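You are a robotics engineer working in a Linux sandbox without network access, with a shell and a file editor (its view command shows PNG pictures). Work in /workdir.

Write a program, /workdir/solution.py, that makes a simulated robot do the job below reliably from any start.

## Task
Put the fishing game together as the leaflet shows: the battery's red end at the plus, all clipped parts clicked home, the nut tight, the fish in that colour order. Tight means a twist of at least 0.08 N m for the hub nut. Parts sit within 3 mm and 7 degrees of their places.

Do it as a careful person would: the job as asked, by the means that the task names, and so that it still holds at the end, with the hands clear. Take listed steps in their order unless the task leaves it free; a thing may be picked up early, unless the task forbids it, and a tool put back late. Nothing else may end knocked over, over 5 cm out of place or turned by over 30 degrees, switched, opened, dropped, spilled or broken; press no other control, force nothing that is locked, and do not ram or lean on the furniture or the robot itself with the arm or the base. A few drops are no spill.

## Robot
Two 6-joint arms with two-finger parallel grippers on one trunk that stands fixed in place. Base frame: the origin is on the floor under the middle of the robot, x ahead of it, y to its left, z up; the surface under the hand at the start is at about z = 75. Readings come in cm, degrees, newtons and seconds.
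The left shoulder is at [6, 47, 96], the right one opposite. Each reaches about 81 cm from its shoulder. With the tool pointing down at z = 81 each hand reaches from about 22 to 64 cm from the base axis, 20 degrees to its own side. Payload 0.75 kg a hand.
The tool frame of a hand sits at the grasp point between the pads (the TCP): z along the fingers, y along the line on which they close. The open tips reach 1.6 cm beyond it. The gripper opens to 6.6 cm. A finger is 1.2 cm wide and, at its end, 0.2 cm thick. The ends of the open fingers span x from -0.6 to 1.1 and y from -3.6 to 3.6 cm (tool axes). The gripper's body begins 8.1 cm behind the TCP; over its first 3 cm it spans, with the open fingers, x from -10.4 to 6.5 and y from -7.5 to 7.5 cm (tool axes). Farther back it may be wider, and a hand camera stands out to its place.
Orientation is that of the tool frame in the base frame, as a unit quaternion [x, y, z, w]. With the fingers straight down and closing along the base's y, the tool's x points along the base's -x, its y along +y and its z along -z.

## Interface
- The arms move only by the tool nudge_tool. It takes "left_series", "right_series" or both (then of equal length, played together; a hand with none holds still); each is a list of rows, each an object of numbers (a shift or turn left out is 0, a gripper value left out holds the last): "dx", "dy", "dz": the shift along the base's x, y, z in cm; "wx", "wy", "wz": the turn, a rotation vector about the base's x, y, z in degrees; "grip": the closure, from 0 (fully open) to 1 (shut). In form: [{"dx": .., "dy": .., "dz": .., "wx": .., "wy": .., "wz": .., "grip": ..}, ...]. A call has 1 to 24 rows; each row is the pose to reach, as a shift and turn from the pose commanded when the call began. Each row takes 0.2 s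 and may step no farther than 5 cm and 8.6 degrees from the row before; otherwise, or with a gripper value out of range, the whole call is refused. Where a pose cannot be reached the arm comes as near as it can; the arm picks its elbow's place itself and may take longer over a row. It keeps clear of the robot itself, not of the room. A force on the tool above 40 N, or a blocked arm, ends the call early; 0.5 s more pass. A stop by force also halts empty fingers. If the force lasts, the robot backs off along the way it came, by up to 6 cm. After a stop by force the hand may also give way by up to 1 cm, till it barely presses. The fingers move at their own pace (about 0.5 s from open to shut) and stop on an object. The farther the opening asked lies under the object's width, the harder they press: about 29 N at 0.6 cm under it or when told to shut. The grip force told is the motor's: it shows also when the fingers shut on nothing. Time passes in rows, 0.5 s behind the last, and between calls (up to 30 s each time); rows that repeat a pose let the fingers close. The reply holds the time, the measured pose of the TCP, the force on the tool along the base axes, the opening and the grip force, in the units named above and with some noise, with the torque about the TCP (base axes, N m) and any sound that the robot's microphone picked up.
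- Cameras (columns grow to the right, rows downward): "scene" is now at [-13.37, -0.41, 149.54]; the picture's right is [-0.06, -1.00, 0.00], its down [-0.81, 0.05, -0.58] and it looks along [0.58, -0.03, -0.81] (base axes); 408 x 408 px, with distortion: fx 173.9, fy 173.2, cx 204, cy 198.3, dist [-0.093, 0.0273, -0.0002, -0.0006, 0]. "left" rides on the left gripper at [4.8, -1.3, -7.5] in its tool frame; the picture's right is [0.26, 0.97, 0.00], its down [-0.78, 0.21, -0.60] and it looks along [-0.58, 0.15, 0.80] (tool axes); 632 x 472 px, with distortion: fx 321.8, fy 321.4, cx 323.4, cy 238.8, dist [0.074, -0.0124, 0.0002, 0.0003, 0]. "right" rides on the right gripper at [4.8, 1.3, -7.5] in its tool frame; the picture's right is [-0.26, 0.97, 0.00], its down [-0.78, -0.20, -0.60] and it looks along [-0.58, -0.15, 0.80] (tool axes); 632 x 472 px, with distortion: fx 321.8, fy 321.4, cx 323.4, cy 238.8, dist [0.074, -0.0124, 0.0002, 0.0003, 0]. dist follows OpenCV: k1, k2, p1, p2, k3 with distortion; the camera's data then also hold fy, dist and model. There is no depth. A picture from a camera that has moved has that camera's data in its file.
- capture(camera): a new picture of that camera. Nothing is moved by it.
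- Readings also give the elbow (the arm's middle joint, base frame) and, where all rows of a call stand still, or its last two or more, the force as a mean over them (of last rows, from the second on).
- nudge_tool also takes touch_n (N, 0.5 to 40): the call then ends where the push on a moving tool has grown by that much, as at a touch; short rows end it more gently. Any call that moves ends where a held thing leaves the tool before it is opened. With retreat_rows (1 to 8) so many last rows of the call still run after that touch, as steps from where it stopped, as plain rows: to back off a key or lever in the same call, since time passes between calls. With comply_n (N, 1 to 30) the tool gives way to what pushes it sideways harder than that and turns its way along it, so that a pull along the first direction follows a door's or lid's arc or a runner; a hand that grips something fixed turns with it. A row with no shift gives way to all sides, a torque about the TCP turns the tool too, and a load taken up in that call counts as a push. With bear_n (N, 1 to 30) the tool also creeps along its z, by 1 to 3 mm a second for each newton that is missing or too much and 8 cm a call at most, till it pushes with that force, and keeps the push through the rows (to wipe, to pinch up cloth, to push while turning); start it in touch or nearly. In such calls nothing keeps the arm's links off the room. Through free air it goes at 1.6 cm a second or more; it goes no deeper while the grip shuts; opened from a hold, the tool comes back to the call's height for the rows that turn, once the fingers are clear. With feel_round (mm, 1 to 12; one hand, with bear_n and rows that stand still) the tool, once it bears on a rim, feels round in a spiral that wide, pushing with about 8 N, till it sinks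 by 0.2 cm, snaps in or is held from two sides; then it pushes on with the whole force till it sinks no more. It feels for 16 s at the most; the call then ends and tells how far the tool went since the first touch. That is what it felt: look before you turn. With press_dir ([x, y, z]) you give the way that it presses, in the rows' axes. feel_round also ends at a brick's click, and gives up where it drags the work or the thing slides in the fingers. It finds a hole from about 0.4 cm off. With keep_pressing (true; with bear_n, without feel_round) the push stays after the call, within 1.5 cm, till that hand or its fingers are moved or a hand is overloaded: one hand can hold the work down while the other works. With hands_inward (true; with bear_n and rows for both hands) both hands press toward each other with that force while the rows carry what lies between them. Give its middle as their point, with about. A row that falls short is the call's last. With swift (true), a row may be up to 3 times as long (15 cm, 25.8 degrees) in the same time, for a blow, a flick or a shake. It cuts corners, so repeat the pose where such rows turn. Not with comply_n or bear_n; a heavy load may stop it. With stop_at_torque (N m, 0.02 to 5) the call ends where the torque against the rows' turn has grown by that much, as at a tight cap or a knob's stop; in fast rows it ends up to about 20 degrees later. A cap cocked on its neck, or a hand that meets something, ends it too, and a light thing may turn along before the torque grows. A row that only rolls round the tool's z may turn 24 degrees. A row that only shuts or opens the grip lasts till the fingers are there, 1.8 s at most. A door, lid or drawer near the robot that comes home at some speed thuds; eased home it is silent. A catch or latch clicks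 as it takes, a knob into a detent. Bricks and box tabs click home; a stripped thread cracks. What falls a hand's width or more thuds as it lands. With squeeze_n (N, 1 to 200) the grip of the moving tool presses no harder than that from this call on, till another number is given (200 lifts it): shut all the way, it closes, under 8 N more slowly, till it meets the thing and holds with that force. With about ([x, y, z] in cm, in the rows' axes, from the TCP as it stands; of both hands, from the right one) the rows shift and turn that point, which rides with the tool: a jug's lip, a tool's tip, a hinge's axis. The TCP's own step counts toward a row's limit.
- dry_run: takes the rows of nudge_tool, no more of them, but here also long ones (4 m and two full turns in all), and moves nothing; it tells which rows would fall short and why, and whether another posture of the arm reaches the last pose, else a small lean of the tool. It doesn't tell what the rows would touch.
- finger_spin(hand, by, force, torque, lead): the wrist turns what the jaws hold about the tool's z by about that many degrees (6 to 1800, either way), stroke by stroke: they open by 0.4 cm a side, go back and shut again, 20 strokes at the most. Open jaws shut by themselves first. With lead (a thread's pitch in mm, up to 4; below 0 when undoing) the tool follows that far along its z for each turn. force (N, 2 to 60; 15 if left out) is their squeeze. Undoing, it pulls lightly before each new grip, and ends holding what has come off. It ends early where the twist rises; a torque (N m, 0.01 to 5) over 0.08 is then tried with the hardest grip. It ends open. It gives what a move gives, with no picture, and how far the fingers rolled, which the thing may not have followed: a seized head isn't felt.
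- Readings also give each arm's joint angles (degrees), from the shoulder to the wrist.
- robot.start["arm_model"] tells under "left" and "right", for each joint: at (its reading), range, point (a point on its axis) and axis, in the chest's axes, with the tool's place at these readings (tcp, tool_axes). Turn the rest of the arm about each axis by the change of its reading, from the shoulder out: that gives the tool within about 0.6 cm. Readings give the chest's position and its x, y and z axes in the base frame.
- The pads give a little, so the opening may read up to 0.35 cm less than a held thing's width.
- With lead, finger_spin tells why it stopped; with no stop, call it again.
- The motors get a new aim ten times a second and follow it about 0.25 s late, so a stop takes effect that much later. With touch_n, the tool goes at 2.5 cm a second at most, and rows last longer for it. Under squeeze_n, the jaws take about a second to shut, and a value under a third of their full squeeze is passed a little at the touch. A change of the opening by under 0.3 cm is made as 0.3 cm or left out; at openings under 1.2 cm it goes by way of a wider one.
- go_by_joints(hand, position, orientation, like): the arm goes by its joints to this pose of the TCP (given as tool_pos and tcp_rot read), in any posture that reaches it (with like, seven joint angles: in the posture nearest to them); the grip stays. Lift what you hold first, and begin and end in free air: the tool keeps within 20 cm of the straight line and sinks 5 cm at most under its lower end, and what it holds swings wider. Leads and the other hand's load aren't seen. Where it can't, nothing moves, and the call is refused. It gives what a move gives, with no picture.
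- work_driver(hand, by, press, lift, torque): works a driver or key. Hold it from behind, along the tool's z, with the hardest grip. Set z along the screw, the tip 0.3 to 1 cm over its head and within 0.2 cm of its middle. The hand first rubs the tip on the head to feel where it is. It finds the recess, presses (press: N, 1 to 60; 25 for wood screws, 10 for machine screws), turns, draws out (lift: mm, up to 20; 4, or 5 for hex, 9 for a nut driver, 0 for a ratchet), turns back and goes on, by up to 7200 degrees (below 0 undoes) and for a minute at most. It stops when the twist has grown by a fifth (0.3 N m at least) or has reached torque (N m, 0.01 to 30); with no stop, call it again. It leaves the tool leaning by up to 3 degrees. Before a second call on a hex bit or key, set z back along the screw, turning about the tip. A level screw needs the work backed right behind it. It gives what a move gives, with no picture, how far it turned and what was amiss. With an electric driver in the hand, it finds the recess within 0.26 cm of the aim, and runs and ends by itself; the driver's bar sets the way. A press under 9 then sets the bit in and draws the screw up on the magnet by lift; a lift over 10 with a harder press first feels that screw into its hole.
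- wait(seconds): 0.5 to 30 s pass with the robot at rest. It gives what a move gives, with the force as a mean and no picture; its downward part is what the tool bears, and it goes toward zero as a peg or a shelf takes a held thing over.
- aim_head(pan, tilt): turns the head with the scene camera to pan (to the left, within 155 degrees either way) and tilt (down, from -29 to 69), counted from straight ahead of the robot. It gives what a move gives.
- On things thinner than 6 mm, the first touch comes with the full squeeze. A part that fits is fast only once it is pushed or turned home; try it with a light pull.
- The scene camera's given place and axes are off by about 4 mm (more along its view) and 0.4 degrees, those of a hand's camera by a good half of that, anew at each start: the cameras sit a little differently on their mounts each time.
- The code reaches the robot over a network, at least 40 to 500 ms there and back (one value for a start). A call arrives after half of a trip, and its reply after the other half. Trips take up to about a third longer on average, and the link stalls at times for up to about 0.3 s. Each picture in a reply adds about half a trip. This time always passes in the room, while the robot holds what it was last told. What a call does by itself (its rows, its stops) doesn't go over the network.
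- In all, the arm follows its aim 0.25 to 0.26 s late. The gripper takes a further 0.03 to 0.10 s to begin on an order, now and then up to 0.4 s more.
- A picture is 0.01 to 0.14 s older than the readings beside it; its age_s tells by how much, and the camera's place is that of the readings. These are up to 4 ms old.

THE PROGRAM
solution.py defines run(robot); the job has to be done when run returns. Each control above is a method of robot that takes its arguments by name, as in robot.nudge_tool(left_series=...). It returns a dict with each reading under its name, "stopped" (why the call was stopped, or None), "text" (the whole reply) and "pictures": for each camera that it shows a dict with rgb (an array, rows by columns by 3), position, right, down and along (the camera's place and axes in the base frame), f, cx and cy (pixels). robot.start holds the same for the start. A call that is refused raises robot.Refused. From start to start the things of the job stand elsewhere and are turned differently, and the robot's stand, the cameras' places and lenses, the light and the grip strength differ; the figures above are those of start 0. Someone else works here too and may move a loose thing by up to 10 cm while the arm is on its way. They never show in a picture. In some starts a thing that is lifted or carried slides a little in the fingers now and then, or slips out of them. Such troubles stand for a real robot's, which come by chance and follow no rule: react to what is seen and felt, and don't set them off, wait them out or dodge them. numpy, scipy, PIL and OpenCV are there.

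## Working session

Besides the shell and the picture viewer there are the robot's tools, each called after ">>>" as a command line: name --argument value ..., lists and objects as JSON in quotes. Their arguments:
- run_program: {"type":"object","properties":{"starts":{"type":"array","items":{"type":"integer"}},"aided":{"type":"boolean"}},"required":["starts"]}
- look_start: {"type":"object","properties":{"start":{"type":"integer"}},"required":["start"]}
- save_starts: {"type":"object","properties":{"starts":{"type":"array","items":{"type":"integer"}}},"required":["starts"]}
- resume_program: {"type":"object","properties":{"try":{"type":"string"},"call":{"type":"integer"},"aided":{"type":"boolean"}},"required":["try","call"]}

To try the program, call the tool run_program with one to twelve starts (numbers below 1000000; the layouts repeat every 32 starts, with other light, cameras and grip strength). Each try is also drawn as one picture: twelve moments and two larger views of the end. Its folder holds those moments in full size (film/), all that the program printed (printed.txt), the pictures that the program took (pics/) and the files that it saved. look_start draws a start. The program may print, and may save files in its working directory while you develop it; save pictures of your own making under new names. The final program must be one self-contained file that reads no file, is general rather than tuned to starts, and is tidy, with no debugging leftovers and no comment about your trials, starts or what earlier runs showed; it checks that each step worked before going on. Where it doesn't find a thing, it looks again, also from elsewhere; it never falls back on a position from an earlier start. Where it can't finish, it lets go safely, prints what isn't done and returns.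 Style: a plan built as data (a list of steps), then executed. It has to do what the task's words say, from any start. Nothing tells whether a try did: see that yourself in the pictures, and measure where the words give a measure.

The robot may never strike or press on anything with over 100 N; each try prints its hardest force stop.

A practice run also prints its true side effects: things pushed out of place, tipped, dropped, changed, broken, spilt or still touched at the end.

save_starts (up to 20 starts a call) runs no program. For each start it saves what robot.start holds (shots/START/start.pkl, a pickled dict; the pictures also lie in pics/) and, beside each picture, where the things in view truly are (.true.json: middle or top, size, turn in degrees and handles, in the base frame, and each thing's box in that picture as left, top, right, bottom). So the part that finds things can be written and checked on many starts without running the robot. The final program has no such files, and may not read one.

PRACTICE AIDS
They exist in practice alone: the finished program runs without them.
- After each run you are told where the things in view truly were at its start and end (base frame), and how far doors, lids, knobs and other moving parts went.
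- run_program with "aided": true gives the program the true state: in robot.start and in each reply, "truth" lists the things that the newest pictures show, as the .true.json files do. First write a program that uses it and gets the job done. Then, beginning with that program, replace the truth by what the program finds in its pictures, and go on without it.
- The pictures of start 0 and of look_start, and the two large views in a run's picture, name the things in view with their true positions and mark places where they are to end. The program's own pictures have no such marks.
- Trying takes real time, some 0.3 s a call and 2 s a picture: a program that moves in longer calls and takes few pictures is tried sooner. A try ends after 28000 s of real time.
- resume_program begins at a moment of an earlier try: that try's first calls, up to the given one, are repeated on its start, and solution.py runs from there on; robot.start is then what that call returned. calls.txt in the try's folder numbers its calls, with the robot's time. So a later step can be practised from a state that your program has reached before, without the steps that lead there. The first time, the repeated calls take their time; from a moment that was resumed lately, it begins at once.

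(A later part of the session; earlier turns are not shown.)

```bash
cd /workdir; ls; wc -l src/*.py
```

```text
__pycache__
al.py
an1.py
an2.py
an3.py
an4.py
ba.py
build.py
cache.py
calls.py
chain.py
chk.py
chk2.py
chk3.py
cs.py
dev.py
dev_run.py
e1.py
e2.py
e3.py
e4.py
ed.py
endpics.py
ex.py
final.py
final_v1.py
final_v2.py
fitk.py
ih.py
kba.py
kin.py
lay.py
lib.py
meas.py
mont.py
nutlog.py
ortho.py
pics
rec.py
replay.py
runs
shots
sm.py
snap.py
solution.py
src
src_bak_034
src_bak_035
src_bak_036
src_bak_039
st1.py
start0
t1.py
t10.py
t11.py
t12.py
t13.py
t14.py
t15.py
t16.py
t17.py
t18.py
t19.py
t2.py
t20.py
t21.py
t22.py
t23.py
t24.py
t24b.py
t25.py
t26.py
t27.py
t28.py
t29.py
t3.py
t30.py
t31.py
t32.py
t33.py
t34.py
t35.py
t36.py
t37.py
t38.py
t39.py
t4.py
t40.py
t41.py
t42.py
t43.py
t44.py
t45.py
t46.py
t47.py
t48.py
t49.py
t5.py
t50.py
t51.py
t52.py
t53.py
t54.py
t55.py
t56.py
t6.py
t60.py
t61.py
t62.py
t7.py
t8.py
t9.py
tools.py
v
vw.py
wrapper.py
   199 src/a_geometry.py
   146 src/b_shapes.py
   163 src/c_vision.py
   402 src/d_arm.py
   187 src/e_parts.py
   168 src/ef_finding.py
   180 src/f_bench.py
   545 src/g_job.py
  1990 total
```

```bash
cd /workdir; cat src/a_geometry.py src/c_vision.py
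```

```text
"""Put the fishing game together with two soft arms.

The hand cameras find the parts by fitting their shapes to the pictures, and tune each arm's errors on the game's base.
PLAN, at the end of this file, lists the steps; each is checked, and tried again if it went wrong.
Lengths are in cm, angles in radians unless said otherwise, and poses are 4 x 4 matrices.
"""
import itertools
from collections import Counter, namedtuple
from functools import cached_property, lru_cache

import cv2
import numpy as np
from scipy.ndimage import gaussian_filter, maximum_filter
from scipy.optimize import least_squares
from scipy.spatial import ConvexHull
from scipy.spatial.transform import Rotation

cv2.setNumThreads(1)
DEG = np.pi / 180
X, Y, Z = np.eye(3)


class Trouble(Exception):
    """A step did not go as it should."""


class Lost(Trouble):
    """Trying again won't help."""


# ---------------------------------------------------------------- poses

def turn(vector):
    return cv2.Rodrigues(np.asarray(vector, float))[0]


def turn_vector(rotation):
    return Rotation.from_matrix(rotation).as_rotvec()


def pose(place=(0, 0, 0), rotation=np.eye(3)):
    out = np.zeros(np.shape(rotation)[:-2] + (4, 4))
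    out[..., :3, :3], out[..., :3, 3], out[..., 3, 3] = rotation, place, 1
    return out


def inverse(p):
    back = np.swapaxes(p[..., :3, :3], -1, -2)
    return pose(-(back @ p[..., :3, 3:])[..., 0], back)


def twisted(twist):
    return pose(twist[:3], turn(twist[3:]))


def gap(a, b):
    """The shift and the turn that lead from pose b to pose a."""
    twist = turn_vector(a[..., :3, :3] @ np.swapaxes(b[..., :3, :3], -1, -2))
    return np.concatenate([a[..., :3, 3] - b[..., :3, 3], twist], -1)


def shifted(p, shift):
    place = p[..., :3, 3] + shift
    return pose(place, np.broadcast_to(p[..., :3, :3], place.shape + (3,)))


def spun(p, vector, pivot=None):
    """The pose turned about a point, by default its own origin."""
    pivot = p[:3, 3] if pivot is None else pivot
    rotation = turn(vector)
    return pose(pivot + rotation @ (p[:3, 3] - pivot), rotation @ p[:3, :3])


def carry(p, points):
    return points @ np.swapaxes(p[..., :3, :3], -1, -2) + p[..., None, :3, 3]


def norm(v):
    return np.sqrt((np.asarray(v) ** 2).sum(-1))


def unit(v):
    return v / np.maximum(norm(v), 1e-12)[..., None]


def angle_between(a, b):
    return np.arccos(np.clip((unit(a) * unit(b)).sum(-1), -1, 1))


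def swing(a, b):
    """The smallest turn that takes direction a to direction b."""
    axis = np.cross(a, b)
    if norm(axis) < 1e-9:
        axis = np.cross(a, [.6, .8, .01])
    return unit(axis) * angle_between(a, b)


def heading(angle):
    return np.stack([np.cos(angle), np.sin(angle), np.zeros_like(angle)], -1)


# ---------------------------------------------------------------- shapes

class Solid:
    """A convex piece of one paint: its planes, and its edges with the normals on both sides."""

    def __init__(self, points, paint):
        self.paint = paint
        hull = ConvexHull(points)
        self.corners = hull.points[hull.vertices]
        self.planes = np.unique(hull.equations.round(6), axis=0)
        self.centre = (self.corners.min(0) + self.corners.max(0)) / 2
        self.radius = norm(self.corners - self.centre).max()
        face, corner = np.nonzero(hull.neighbors > np.arange(len(hull.neighbors))[:, None])
        normals = np.stack([hull.equations[face, :3], hull.equations[hull.neighbors[face, corner], :3]], 1)
        ends = hull.points[hull.simplices[face[:, None], (corner[:, None] + [1, 2]) % 3]]
        bent = angle_between(normals[:, 0], normals[:, 1]) > 1e-3
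        self.ends, self.normals = ends[bent], normals[bent]


def box(xs, ys, zs, paint):
    return Solid(list(itertools.product(xs, ys, zs)), paint)


def ring_points(profile, sides):
    around = heading(np.arange(sides) * 2 * np.pi / sides)
    return np.concatenate([around * radius + Z * height for height, radius in profile])


def lathe(profile, paint, at=(0, 0, 0), sides=28):
    """A solid of revolution from (height, radius) pairs."""
    return Solid(ring_points(profile, sides) + at, paint)


def disc(radius, height, paint, at=(0, 0, 0)):
    return lathe([(height - .01, radius), (height + .004, radius)], paint, at)


class Shape:
    """Solids that move together, with points along their edges."""

    def __init__(self, solids, spacing=.15):
        self.solids = solids
        self.corners = np.concatenate([s.corners for s in solids])
        self.radius, self.size = norm(self.corners).max(), np.ptp(self.corners, axis=0)
        self.centres = np.array([s.centre for s in solids])
        self.radii = np.array([s.radius for s in solids])
        ends = np.concatenate([s.ends for s in solids])
        counts = np.floor(norm(ends[:, 1] - ends[:, 0]) / spacing + np.random.default_rng(0).random(len(ends)))
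        edge = np.repeat(np.arange(len(ends)), counts.astype(int))
        share = (np.arange(len(edge)) - np.searchsorted(edge, edge) + .5) / counts[edge]
        span = ends[edge, 1] - ends[edge, 0]
        self.points, self.tangents = ends[edge, 0] + span * share[:, None], unit(span)
        self.normals = np.concatenate([s.normals for s in solids])[edge]
        self.creased = angle_between(self.normals[:, 0], self.normals[:, 1]) > 40 * DEG

    def contains(self, points, margin=0):
        return np.any([(points @ s.planes[:, :3].T + s.planes[:, 3] < margin).all(-1) for s in self.solids], 0)

    def scatter(self, deepest, farthest):
        """Points spread evenly between two distances from the surface."""
        low, high = self.corners.min(0) - farthest, self.corners.max(0) + farthest
        points = np.random.default_rng(0).uniform(low, high, (3000, 3))
        return points[self.contains(points, farthest) & ~self.contains(points, deepest)][:200]

    @cached_property
    def inner(self):
        return self.scatter(-9, 0)

    def cast(self, origin, rays):
        """Depth, paint (-1 for a miss) and normal where unit rays first meet the shape."""
        depth, paint, normal = np.full(len(rays), np.inf), np.full(len(rays), -1), np.zeros((len(rays), 3))
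        centres = self.centres - origin
        near = (centres @ rays.T) ** 2 > ((centres ** 2).sum(1) - self.radii ** 2)[:, None]
        for solid, chosen in zip(self.solids, near):
            chosen = np.flatnonzero(chosen)
            if len(chosen):
                slope = rays[chosen] @ solid.planes[:, :3].T + 1e-12
                reach = -(solid.planes[:, :3] @ origin + solid.planes[:, 3]) / slope
                entries = np.where(slope < 0, reach, 0)
                face = entries.argmax(1)
                entry = entries[np.arange(len(face)), face]
                hit = (entry > 0) & (entry < depth[chosen]) & (entry < np.where(slope > 0, reach, np.inf).min(1))
                chosen = chosen[hit]
                depth[chosen], paint[chosen], normal[chosen] = entry[hit], solid.paint, solid.planes[face[hit], :3]
        return depth, paint, normal


def cast(bodies, origin, rays):
    """Shape.cast over several (shape, pose) pairs."""
    depth, paint, normal = np.full(len(rays), np.inf), np.full(len(rays), -1), np.zeros((len(rays), 3))
    for shape, where in bodies:
        rotation = where[:3, :3]
        d, p, n = shape.cast((origin - where[:3, 3]) @ rotation, rays @ rotation)
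        nearer = d < depth
        depth[nearer], paint[nearer], normal[nearer] = d[nearer], p[nearer], n[nearer] @ rotation.T
    return depth, paint, normal


# ---------------------------------------------------------------- pictures

# Per paint: log(R/G) and log(B/G) at its palest and at its deepest, their scatter, and its range of log brightness.
PAINTS = np.array([
    (.13, -.27, .25, -.5, .045, 3.6, 5.4), (-.22, .24, -.56, .5, .06, 3.4, 5.3), (.02, -.5, .12, -1.05, .07, 3.9, 5.5),
    (.7, -.05, 1.15, -.25, .17, 3.5, 5.2), (.1, -.7, .26, -1.65, .07, 3.6, 5.4), (.01, -.01, .1, -.16, .04, 4.1, 5.6),
    (.38, -.35, .72, -1.05, .07, 3.5, 5.3), (-.3, -.3, -.72, -.62, .08, 3.4, 5.3), (-.17, -.33, -.36, -.7, .07, 4, 5.4),
    (-.5, .07, -.92, .08, .07, 3.6, 5.3), (0, 0, .1, -.18, .045, 3.8, 5.6), (-.08, .08, .12, -.22, .05, 3.6, 5.6),
    (-.04, .04, .06, -.08, .06, 2.5, 4.7), (.05, 0, .6, 0, .1, 3.3, 5.5), (-1, .1, .6, -.8, .5, 2, 4.6),
    (.06, -.26, .3, -.85, .04, 3, 5.5)], np.float32)
# The same in the light that the blue base throws back.
TINGED = PAINTS.copy()
TINGED[[WHITE, CREAM, STEEL], :2] = -.17, .22
Outline = namedtuple('Outline', 'points pixels across paints weights')


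def colour_features(rgb):
    logs = np.log(np.asarray(rgb, np.float32) + 8)
    return np.stack([logs[..., 0] - logs[..., 1], logs[..., 2] - logs[..., 1], logs.mean(-1)], -1)


def likeness(features, paint, tolerance=5, any_light=False):
    """From 1 for the very colour of a paint down to 0. any_light: it may be in deep shade, tinged or bleached."""
    red, blue, light = np.moveaxis(features, -1, 0)
    ranges = (TINGED if any_light else PAINTS)[paint]
    pale_red, pale_blue, deep_red, deep_blue, scatter, darkest, lightest = np.moveaxis(ranges, -1, 0)
    if any_light:
        unbleached = np.clip((5.4 - light) / .6, 0, 1)
        pale_red, pale_blue, darkest, lightest = pale_red * unbleached, pale_blue * unbleached, darkest - .8, 5.6
    red, blue, deep_red, deep_blue = red - pale_red, blue - pale_blue, deep_red - pale_red, deep_blue - pale_blue
    depth = ((red * deep_red + blue * deep_blue) / (deep_red ** 2 + deep_blue ** 2)).clip(0, 1)
    variance = scatter ** 2 + 6 * np.exp(-2 * light)
    distance = ((red - depth * deep_red) ** 2 + (blue - depth * deep_blue) ** 2) / variance
    distance += ((light - light.clip(darkest, lightest)) / .25) ** 2
    return 1 / (1 + (distance / tolerance) ** 2)


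def unlike_wood(features):
    return (1 - likeness(features, WOOD, 2.5)) * (1 - likeness(features, TABLE, 2.5))


@lru_cache(maxsize=3)
def straightening(fx, fy, cx, cy, dist, size):
    matrix = np.array([[fx, 0, cx], [0, fy, cy], [0, 0, 1]])
    return cv2.initUndistortRectifyMap(matrix, np.array(dist), None, matrix, size, cv2.CV_32FC2)[0]


def camera_pose(shot):
    return pose(shot['position'], Rotation.from_matrix(np.c_[shot['right'], shot['down'], shot['along']]).as_matrix())


class View:
    """A picture without distortion, and the pose of its camera."""

    def __init__(self, shot, where, tint=0):
        self.where, self.tint = where, tint
        self.focal = np.array([shot['f'], shot.get('fy', shot['f'])])
        self.centre = np.array([shot['cx'], shot['cy']])
        self.size = shot['rgb'].shape[1::-1]
        lookup = straightening(*self.focal, *self.centre, tuple(shot.get('dist', [0] * 5)), self.size)
        self.image = cv2.remap(np.ascontiguousarray(shot['rgb']), lookup, None, cv2.INTER_CUBIC)
        self.open = np.zeros(shot['rgb'].shape[:2], np.uint8)
        self.open[3:-3, 3:-3] = 1
        self.open = cv2.remap(self.open, lookup, None, cv2.INTER_NEAREST)

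    def project(self, points):
        local = (points - self.where[:3, 3]) @ self.where[:3, :3]
        return local[..., :2] / np.maximum(local[..., 2:], .3) * self.focal + self.centre

    def rays(self, pixels):
        return unit(np.c_[(pixels - self.centre) / self.focal, np.ones(len(pixels))]) @ self.where[:3, :3].T

    def shows(self, pixels):
        column, row = np.clip(pixels + .5, 0, np.subtract(self.size, 1)).astype(int).T
        return (self.open[row, column] > 0).T

    def colours(self, pixels):
        grid = pixels.reshape(len(pixels), -1, 2).astype(np.float32)
        return cv2.remap(self.image, grid, None, cv2.INTER_LINEAR).reshape(*pixels.shape[:-1], 3).astype(np.float32)

    def features(self, rgb):
        return colour_features(rgb) - self.tint

    def outline(self, shape, where, others=(), most=260):
        """Where edges of the shape should show, and which paints lie on their two sides."""
        eye = self.where[:3, 3]
        facing = np.einsum('nki,ni->nk', shape.normals, (eye - where[:3, 3]) @ where[:3, :3] - shape.points) > 0
        chosen = np.flatnonzero((facing[:, 0] != facing[:, 1]) | (facing[:, 0] & shape.creased))
        points = carry(where, shape.points[chosen])
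        pixels = self.project(points)
        along = self.project(points + shape.tangents[chosen] @ where[:3, :3].T * .01) - pixels
        keep = np.flatnonzero(self.shows(pixels))
        keep = keep[np.linspace(0, len(keep) - 1, min(len(keep), most)).astype(int)]
        points, pixels, along = points[keep], pixels[keep], along[keep]
        across = unit(along[:, ::-1] * [1, -1])
        probes = np.concatenate([pixels - 1.5 * across, pixels + 1.5 * across, pixels])
        depth, paint, normal = cast([(shape, where), *others], eye, self.rays(probes))
        depth, paint, normal = np.minimum(depth, 1e3).reshape(3, -1), paint.reshape(3, -1), normal.reshape(3, -1, 3)
        distance = norm(points - eye)
        marked = (paint[0] != paint[1]) | ((normal[0] * normal[1]).sum(1) < .8) | (abs(depth[0] - depth[1]) > 1)
        keep = marked & (depth[2] > distance - .06) & (paint[:2].max(0) >= 0)
        weights = np.minimum(norm(along) * distance / self.focal[0] * 100, 1)
        return Outline(points[keep], pixels[keep], across[keep], paint[:2, keep].T, weights[keep])

    def search(self, outline, reach):
        """Offsets of the edges found across each outline point, and how well each one suits its paints."""
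        steps = np.arange(-reach - 3, reach + 4)
        line = outline.pixels[:, None] + steps[:, None] * outline.across[:, None]
        aside = 1.3 * outline.across[:, None, ::-1] * [1, -1]
        rgb = (self.colours(line - aside) + self.colours(line) + self.colours(line + aside)) / 3
        change = norm(rgb[:, 4:-1] - rgb[:, 2:-3]), norm(rgb[:, 3:-2] - rgb[:, 1:-4]), norm(rgb[:, 5:] - rgb[:, 3:-2])
        middle, before, after = change
        offsets = steps[3:-2] + (after - before) / np.maximum(2 * (2 * middle - before - after), 1e-3)
        contrast = (middle / (4 + .07 * rgb[:, 3:-2].mean(-1))) ** 2
        features = self.features(rgb)
        sides = features[:, 1:-4], features[:, 5:]
        first, second = outline.paints[:, :1], outline.paints[:, 1:]
        suits = 1
        for side, paint, other in ((sides[0], first, second), (sides[1], second, first)):
            own, foreign = likeness(side, paint, 12, True), likeness(side, other)
            suits = suits * np.where(paint < 0, 1 - .7 * foreign, .03 + .97 * own)
        peak = (middle > before) & (middle >= after) & self.shows(line[:, 3:-2])
        return offsets, peak * suits * contrast / (2 + contrast)

    def slopes(self, outline, pivot):
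        """Pixels that each edge moves per shift and turn (about a point) of the shape."""
        local = (outline.points - self.where[:3, 3]) @ self.where[:3, :3]
        flat = outline.across * self.focal / local[:, 2:]
        pull = np.c_[flat, -(flat * local[:, :2]).sum(1) / local[:, 2]] @ self.where[:3, :3].T
        return np.c_[pull, np.cross(outline.points - pivot, pull)]


Fit = namedtuple('Fit', 'where score firmness')


def fit_pose(shape, start, views, spread, reaches, others=(), most=260):
    """Draw the shape's edges onto those in the views. spread: how far it may stray, as a 6 x 6 covariance."""
    where, stiffness = start, np.linalg.inv(spread)
    for reach in reaches:
        seen = [(view, outline) for view in views for outline in [view.outline(shape, where, others, most)]
                if len(outline.points)]
        if not seen:
            return Fit(where, 0., np.zeros((6, 6)))
        slopes = np.concatenate([view.slopes(outline, where[:3, 3]) for view, outline in seen])
        weights = np.concatenate([outline.weights for _, outline in seen])
        offsets, evidence = map(np.concatenate, zip(*[view.search(outline, reach) for view, outline in seen]))
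        home = np.r_[start[:3, 3] - where[:3, 3], turn_vector(start[:3, :3] @ where[:3, :3].T)]
        step = np.zeros(6)
        for blur in np.geomspace(reach / 2, max(reach / 6, .8), 5):
            pull = evidence * np.exp(-.5 * ((offsets - (slopes @ step)[:, None]) / blur) ** 2)
            total = pull.sum(1) + 1e-9
            weighted = slopes.T * (weights * total / (total + .1) / blur ** 2 / 4)
            firmness, found = weighted @ slopes, (pull * offsets).sum(1) / total
            step = np.linalg.solve(firmness + stiffness, weighted @ found + stiffness @ home)
        where = shifted(spun(where, step[3:]), step[:3])
    return Fit(where, float(pull.max(1) @ weights / (weights.sum() + 5)), firmness)


def leeway(shift, angle):
    """The covariance of a pose that may be off by these shifts and these turns in degrees."""
    return np.diag(np.r_[np.broadcast_to(shift, 3), np.broadcast_to(angle, 3) * DEG] ** 2)
```

```bash
cd /workdir; cat src/ef_finding.py src/f_bench.py
```

```text
# ---------------------------------------------------------------- finding the parts

SURE = .45
FLOOR = Shape(BOARD.solids[:2] + BASE.solids, spacing=5)
BARE = Terrain([(FLOOR, np.eye(4))])


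def votes(views, low, high, cell, paints):
    """For each cell of a box and each paint: how well the views, the near and steep ones most, show it there."""
    cells = np.stack(np.meshgrid(*[np.arange(a, b, cell) for a, b in zip(low, high)], indexing='ij'), -1)
    flat = cells.reshape(-1, 3)
    total, weight = np.zeros((len(flat), len(paints)), np.float32), np.full((len(flat), 1), .25, np.float32)
    for view in views:
        pixels, sight = view.project(flat), view.where[:3, 3] - flat
        seen = np.flatnonzero(view.shows(pixels) & (norm(sight) < 45))
        column, row = (pixels[seen] + .5).astype(int).T
        share = (np.minimum(25 / norm(sight[seen]), 1.2) ** 2 * unit(sight[seen])[:, 2].clip(0))[:, None]
        features = view.features(view.image[row, column])[:, None]
        total[seen] += share * likeness(features, list(paints)) * unlike_wood(features)
        weight[seen] += share
    return cells, (total / weight).reshape(*cells.shape[:3], -1)


def patches(cells, vote, radius):
    """The places where a vote stands out in a circle of about this radius, the clearest first."""
    size = radius / (cells[1, 0, 0, 0] - cells[0, 0, 0, 0])
    inner, outer = (gaussian_filter(vote, (k * size, k * size, 1.2), mode='nearest') for k in (.5, 1.5))
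    relief = inner - outer
    peaks = (relief == maximum_filter(relief, (2 * int(size) + 1, 2 * int(size) + 1, 99))) & (relief > .07)
    return cells[peaks][np.argsort(-relief[peaks])]


def best_views(views, point, count):
    """Near views that show the point, from directions that differ."""
    views = [view for view in views if view.shows(view.project(point + .8 * np.r_[np.eye(3), -np.eye(3)])).all()]
    sights = np.array([view.where[:3, 3] - point for view in views]).reshape(-1, 3)
    merits, chosen = unit(sights)[:, 2].clip(0, .75) / norm(sights) ** 2, []
    while len(chosen) < min(count, len(views)):
        chosen.append(merits.argmax())
        merits *= np.minimum(angle_between(sights, sights[chosen[-1]]) / (35 * DEG), 1) ** 2 - 1e-6
    return [views[k] for k in chosen]


def guesses(kind, spot, views, ground):
    """Poses in which the part fills the room that has its colours and no more, for each way in which it can lie or
    lean. It lies no lower than on the bare board and no higher than on the ground with all that stands there."""
    marks, rng = kind.marks, np.random.default_rng(0)
    cell, reach = max(.2, kind.span / 40), np.array([kind.span + 2, kind.span + 2, 4.5])
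    grid = np.pad(votes(views, spot - reach, spot + reach, cell, marks.paints)[1].max(-1), 1)
    inner, shell = kind.shape.inner, kind.shape.scatter(.1, .6)
    strides = .4 + .12 * kind.shape.size * (kind.span > 5)

    def rises(poses):
        return [-terrain.headroom(poses, kind.points, None) for terrain in (BARE, ground)]

    def filling(poses, points):
        index = ((carry(poses, points) - spot + reach) / cell + 1.5).astype(int).clip(0, np.subtract(grid.shape, 1))
        return grid[index[..., 0], index[..., 1], index[..., 2]].mean(-1)

    def search(attitudes, count, axes):
        poses = pose(spot + rng.normal(size=(len(attitudes), 3)) * [.3, .3, 1] - attitudes @ kind.mark, attitudes)
        for scale, spare in ((1, 3), (.7, 2), (.5, 1), (.3, 1), (.15, 1), (0, 1)):
            poses = shifted(poses, np.clip(0, *rises(poses))[:, None] * Z)
            merits = filling(poses, inner) - .7 * filling(poses, shell)
            poses, kept = poses[np.argsort(-merits)], []
            while len(poses) and len(kept) < count * spare:
                kept.append(poses[0])
                poses = poses[kind.unlikeness(poses, poses[0]) > 35 * DEG]
            twists = rng.normal(size=(50, 6)) * scale * (np.arange(50) > 0)[:, None]
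            marked = np.array(kept)[:, None] @ shifted(np.eye(4), kind.mark + twists[:, :3] * strides)
            turns = Rotation.from_rotvec(twists[:, 3:] * axes * min(.3, .5 / kind.span)).as_matrix()
            poses = (pose(marked[..., :3, 3], turns @ marked[..., :3, :3]) @ pose(-kind.mark)).reshape(-1, 4, 4)
        return [(merits.max(), where) for where in kept]

    yaws = about(2, np.arange(0, 360, 3) * DEG)
    found = [guess for tilt in marks.lies for guess in search(yaws @ turn(tilt * DEG), marks.guesses, Z)]
    attitudes = Rotation.random(6000, 0).as_matrix()
    leaning = abs(angle_between(attitudes[:, :, 2], Z) - norm(marks.lies[0]) * DEG) < marks.leans * DEG
    found += search(attitudes[leaning][:400 * marks.guesses], 2 * marks.guesses, 1)
    least = max(.6 * max(merit for merit, _ in found), .12)
    for where in [where @ twin for merit, where in found if merit > least for twin in marks.twins]:
        lowest, highest = rises(where)
        for rise in np.linspace(lowest, highest, min(int((highest - lowest) / .5 + 1.5), 4)):
            yield shifted(where, rise * Z)


def fill(shape, where, views, others=()):
    """How well the pixels on which the shape should show have its paints."""
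    total = count = 0
    for view in views:
        pixels = view.project(carry(where, shape.inner))
        pixels = pixels[view.shows(pixels)]
        rays, eye = view.rays(pixels), view.where[:3, 3]
        depth, paint, _ = cast([(shape, where)], eye, rays)
        shown = (paint >= 0) & (depth < cast(others, eye, rays)[0])
        if shown.any():
            features = view.features(view.colours(pixels[shown]))
            total += likeness(features, paint[shown]) @ unlike_wood(features)
            count += shown.sum()
    return total / (count + 5)


def sighting(kind, starts, views, others):
    """The best fit from these first guesses, and from poses about it if it leaves a doubt. Its score also tells how
    well the colours agree, and that the part does not reach into what it lies on."""
    spread, rng = leeway([.4, .4, .15], np.array([8, 8, 12]) * min(1, 3 / kind.span)), np.random.default_rng(0)

    def merit(fit):
        return fit.score / (1 + 10 * FLOOR.contains(carry(fit.where, kind.points), -.25).mean())

    fits, score, reaches = [], 0, (7, 4) if kind.span < 5 else (16, 8, 4)
    for _ in range(3):
        rough = sorted((fit_pose(kind.shape, where, views, spread, reaches, most=80) for where in starts), key=merit)
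        fits += [fit_pose(kind.shape, fit.where, views, spread, (5, 3, 3), others) for fit in rough[-3:]]
        best, before = max(fits, key=merit), score
        score = merit(best) * fill(kind.shape, best.where, views, others)
        if not max(.12, before + .02) < score < SURE + .05:
            break
        twists = rng.normal(size=(16, 6)) * np.repeat([.1, min(.4, .8 / kind.span)], 3)
        starts = [best.where @ twin @ twisted(twist) for twist, twin in zip(twists, itertools.cycle(kind.marks.twins))]
    return Part(kind, kind.plain(best.where), score * min(.5 + len(views) / 6, 1))


def overlap(a, b):
    """Whether two parts take up the same room. One that is in place has openings for others."""
    def within(one, other):
        return other.kind.shape.contains(carry(inverse(other.where) @ one.where, one.kind.shape.inner)).mean()
    return max(within(a, b), within(b, a)) > (.4 if a.placed or b.placed else .12)


def on_table(places, margin=0):
    return (places[..., 0] > TABLE_EDGE - margin) & ~CLUTTER.contains(places, -margin)


def pick(sightings, wanted, known, least):
    """The best sightings, no more of a kind than wanted and none in the room of another."""
    found, wanted = [], list(wanted)
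    for one in sorted(sightings, key=lambda one: -one.score):
        if one.score > least and one.kind in wanted and not any(overlap(one, other) for other in known + found):
            wanted.remove(one.kind)
            found.append(one)
    return found


def sightings(wanted, views, low, high, fixed, known):
    """Where these kinds of parts may be in a box of the work frame. known: the other parts."""
    kinds = sorted(dict.fromkeys(wanted), key=lambda kind: -kind.span)
    paints = sorted({kind.marks.paints[0] for kind in kinds})
    cells, vote = votes(views, low, high, .5, paints)
    ground, seen = Terrain(fixed + [part.body for part in known]), []
    vote *= ((cells[..., 2] > BARE.height(cells)) & (cells[..., 2] < ground.height(cells, 2) + 3.5))[..., None]
    for kind in kinds:
        spots = patches(cells, vote[..., paints.index(kind.marks.paints[0])], kind.marks.radius)
        tried = 0
        for spot in spots[on_table(spots, .5)]:
            sure = pick(seen, wanted, known, SURE)
            if tried == 10 or [one.kind for one in sure].count(kind) == wanted.count(kind):
                break
            seeing = best_views(views, spot, 6)
            taken = any(one.kind.shape.contains(carry(inverse(one.where), spot[None]), .3) for one in known + sure
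                        if one.kind.marks.paints[0] in (*kind.marks.paints, WHITE, STEEL))
            starts = [] if taken or not seeing else list(guesses(kind, spot, seeing, ground))
            if starts:
                seen.append(sighting(kind, starts, seeing[:4], fixed + [one.body for one in known + sure]))
                tried += 1
    return [one for one in seen if on_table(one.place)]


# ---------------------------------------------------------------- the bench

PARKED = np.array([0, -25, 95, 0, 100, 0]) * DEG
# Looks: x and y of the target, turn from the arm's bearing, lean, sway, distance. The left arm mirrors the first set.
BASE_LOOKS = [(0, -3, -40, 0, 0, 30), (0, -6, 15, -15, 0, 26), (-2, -4, 70, 0, 15, 23), (-4, -4, 125, -20, 0, 22),
              (0, -4, 30, 25, -15, 22), (2, 0, -20, 30, 15, 25), (-4, -3, -75, 15, -15, 21),
              (-6, -2, -125, -15, 0, 22), (-10, -4, -40, -35, 0, 22)]
SIDE_LOOKS = {'right': [(-13, -22, -45, -10, 0, 25), (-14, -36, -20, -10, 0, 24), (-8, -30, -15, -10, 0, 23),
                        (3, -34, -80, -40, 0, 23), (22, -33, 35, -40, 0, 22), (2, -38, 100, 20, 0, 30)],
              'left': [(-18, 6, -10, -10, 0, 30), (-16, 12, -40, -10, 0, 24), (-8, 40, -100, 15, 0, 29),
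                       (-14, 28, 30, -20, 0, 22), (0, 30, 65, -40, 0, 25), (-16, 20, 90, -10, 0, 22)]}
# Turn, lean and sway of the looks round one thing.
ROUND_LOOKS = [(-60, 0, -15), (0, -20, 0), (60, 0, 15)]
# Parts whose pose is hard to tell from afar.
FICKLE = 'cog', 'nut', 'motor'
UNKNOWN = Shape([box((-18, 28), (-55, 50), (0, 6), WOOD)], 20)
TABLE_TOP = np.array([-20, -54, 0]), np.array([32, 54, 9])


def find_base(shot):
    """The robot's pose in the work frame, roughly, from a picture of the head's camera. Most of the room is grey,
    which tells that camera's colour cast."""
    room = colour_features(shot['rgb']).reshape(-1, 3)
    grey = np.median(room[room[:, 2] >= np.median(room[:, 2])], 0)
    view = View(shot, camera_pose(shot), (grey - [-.03, 0, 0]) * [1, 1, 0])
    xs, ys = np.arange(10, 90, .5), np.arange(-45, 45, .5)
    plane = np.stack(np.meshgrid(xs, ys, [75 + BASE_TOP], indexing='ij'), -1)[:, :, 0]
    features = view.features(view.colours(view.project(plane)))
    blue, label = (likeness(features, paint, 12) for paint in (BLUE, LABEL))
    patch = np.stack(np.meshgrid(*[np.arange(-20, 20.1, .5)] * 2, [0], indexing='ij'), -1)[:, :, 0]
    best = (.45, None)
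    for yaw in np.arange(-30, 31, 3) * DEG:
        local = patch @ turn(Z * yaw)
        inside, near = ((abs(local[..., :2]) < half).all(-1) for half in ([10.4, 13.5], [14, 17]))
        sticker = (abs(local[..., :2] - [-5.5, -9]) < [1.5, 3.5]).all(-1)
        score = (cv2.filter2D(blue, -1, inside / inside.sum() - (near & ~inside) / (near & ~inside).sum())
                 + cv2.filter2D(label, -1, .2 * sticker / sticker.sum()))
        row, column = np.unravel_index(score.argmax(), score.shape)
        if score.max() > best[0]:
            best = score.max(), inverse(pose((xs[row], ys[column], 75), turn(Z * yaw)))
    return best[1]


class Bench:
    """The two arms, and what they know of the things on the table."""

    def __init__(self, robot, wanted):
        self.robot, self.wanted, self.parts = robot, wanted, []
        stand = self.find_stand()
        self.arms = [Arm(robot, name, stand) for name in ('right', 'left')]
        self.fixed = [(BOARD, np.eye(4)), (BASE, np.eye(4)), (FITTINGS, np.eye(4))]
        self.ground = Terrain(self.fixed + [(CLUTTER, np.eye(4)), (PLATFORM, stand)])

    def find_stand(self):
        """Where the robot stands. If the base is not seen at once, the arms make way and the head looks about."""
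        stand = find_base(self.robot.start['pictures']['scene'])
        for pan, tilt in ((0, 52), (15, 45), (-15, 45), (0, 62)):
            if stand is not None:
                break
            for name in ('right', 'left'):
                arm = Arm(self.robot, name, np.eye(4))
                arm.follow(arm.paced([arm.angles, PARKED]))
            self.robot.aim_head(pan=pan, tilt=tilt)
            stand = find_base(self.robot.capture(camera='scene')['pictures']['scene'])
        if stand is None:
            raise Trouble('the base of the game is not to be seen')
        return stand

    def terrain(self, *without):
        return Terrain([part.body for part in self.parts if part not in without], self.ground)

    def cover(self):
        """The terrain, with room for the parts that have not been found."""
        return Terrain([(UNKNOWN, np.eye(4))] * bool(self.missing()), self.terrain())

    def missing(self):
        return list((Counter(self.wanted) - Counter(part.kind for part in self.parts)).elements())

    def around(self, part):
        """What may hide the part or lie behind it."""
        return self.fixed + [other.body for other in self.parts
                             if other is not part and norm(other.place - part.place) < 14]

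    def park(self, arm):
        if abs(arm.angles - PARKED).max() > 3 * DEG:
            arm.travel(PARKED, self.cover())

    def make_way(self, arm):
        self.park(self.arms[arm is self.arms[0]])

    def look(self, arm, looks, height=2):
        """Take pictures, one for each look that the arm can reach."""
        self.make_way(arm)
        terrain = self.cover()
        for x, y, yaw, lean, sway, distance in looks:
            target = np.array([x, y, height])
            angles = arm.viewpoint(target, arm.bearing(target) + yaw * DEG, lean * DEG, distance, terrain, sway * DEG)
            if angles is not None:
                arm.travel(angles, terrain, opening=WIDEST)
                yield arm.picture()

    def look_round(self, point, distance):
        arm = min(self.arms, key=lambda arm: norm(arm.frame[:3, 3] - point))
        return list(self.look(arm, [(*point[:2], *look, distance) for look in ROUND_LOOKS], point[2]))

    def check_base(self, view):
        """Tune the arm's errors on the base, as far as the picture shows it."""
        count = len(view.arm.sightings)
        spread, reaches = ((leeway(4, 5), (60, 30, 15, 8, 4, 3)) if count < 3 else
                           (leeway(1.5, 2), (30, 15, 8, 4, 3)) if count < 7 else (leeway(.5, .8), (8, 4, 3)))
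        fit = fit_pose(BASE, np.eye(4), [view], spread, reaches, self.fixed[::2], 500)
        print(view.arm.name[0], round(fit.score, 2), end='; ', file=LOG)
        if fit.score > .2:
            view.arm.sight(view, fit)

    def find_tint(self, arm, views):
        """A camera's colour cast, by the board's wood."""
        pixels = np.stack(np.meshgrid(np.arange(10., 630, 20), np.arange(10., 470, 20)), -1).reshape(-1, 2)
        wood = np.concatenate([view.colours(pixels)[view.shows(pixels) & (paint == WOOD)] for view in views
                               for _, paint, _ in [cast(self.fixed, view.where[:3, 3], view.rays(pixels))]])
        if len(wood) > 30:
            arm.tint[:2] = np.median(colour_features(wood), 0)[:2] - [.165, -.33]

    def survey(self, turn_by):
        """Pictures of the whole table. They also tune an arm that has not seen enough of the base yet."""
        views = []
        for arm in self.arms:
            mirror = np.array([1, 0, -1, 1, -1, 1] if arm.name == 'left' else [1] * 6)
            looks = np.r_[BASE_LOOKS * mirror, SIDE_LOOKS[arm.name]] + [0, 0, turn_by, 0, 0, 0]
            tuning, own = not arm.tuned, []
            for view in self.look(arm, looks):
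                own.append(view)
                if tuning:
                    self.find_tint(arm, own)
                    self.check_base(view)
            for view in own:
                arm.place(view)
            views += own * arm.tuned
        return views

    def look_closer(self, one):
        """What close pictures show at and about a part that was sighted."""
        mark, reach = carry(one.where, one.kind.mark[None])[0], np.array([one.kind.marks.radius + 3] * 2 + [4])
        views = self.look_round(mark, 15 + one.kind.span)
        near = sightings(self.missing(), views, mark - reach, mark + reach, self.fixed, self.parts)
        if views and not any(other.kind is one.kind and other.score > SURE for other in near):
            near.append(sighting(one.kind, [one.where], views, self.around(one)))
        for other in near:
            if other.kind is one.kind and one.score > SURE and norm(other.place - one.place) < .6:
                other.score = max(other.score, (other.score + one.score) / 2)
        print('closer', one.kind.name, one.place.round(1), round(one.score, 2), len(views), [(p.kind.name, p.place.round(1).tolist(), round(float(p.score), 2)) for p in near if p.score > .15], file=LOG)
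        DEBUG('closer', one, views)
        return near

    def spot(self, views, low, high):
        """Add the missing parts that these views show in a box. Doubtful and small ones get a closer look first."""
        seen, likely = sightings(self.missing(), views, low, high, self.fixed, self.parts), []
        self.parts += [one for one in pick(seen, self.missing(), self.parts, SURE) if one.kind.name not in FICKLE]
        for _ in range(3):
            for one in pick(seen, self.missing(), self.parts, .15):
                if pick([one], self.missing(), self.parts, 0):
                    near = self.look_closer(one)
                    self.parts += pick(near, self.missing(), self.parts, SURE)
                    seen, likely = [other for other in seen if norm(other.place - one.place) > 2], likely + near
        self.parts += pick(likely, self.missing(), self.parts, .27)
        DEBUG('stock', self, views)

    def take_stock(self, kinds, near=None):
        """Find the missing parts of these kinds: about where one was last, then all over the table, and again from
        elsewhere."""
        if near is not None:
            near = np.r_[near[:2], 2]
            self.spot(self.look_round(near, 32), *np.clip([near - 14, near + 14], *TABLE_TOP))
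        for turn_by in (0, 35, -35):
            if set(kinds) & set(self.missing()) or not all(arm.tuned for arm in self.arms):
                self.spot(self.survey(turn_by), *TABLE_TOP)
        if not all(arm.tuned for arm in self.arms):
            raise Trouble('the hand cameras do not see the base')
```

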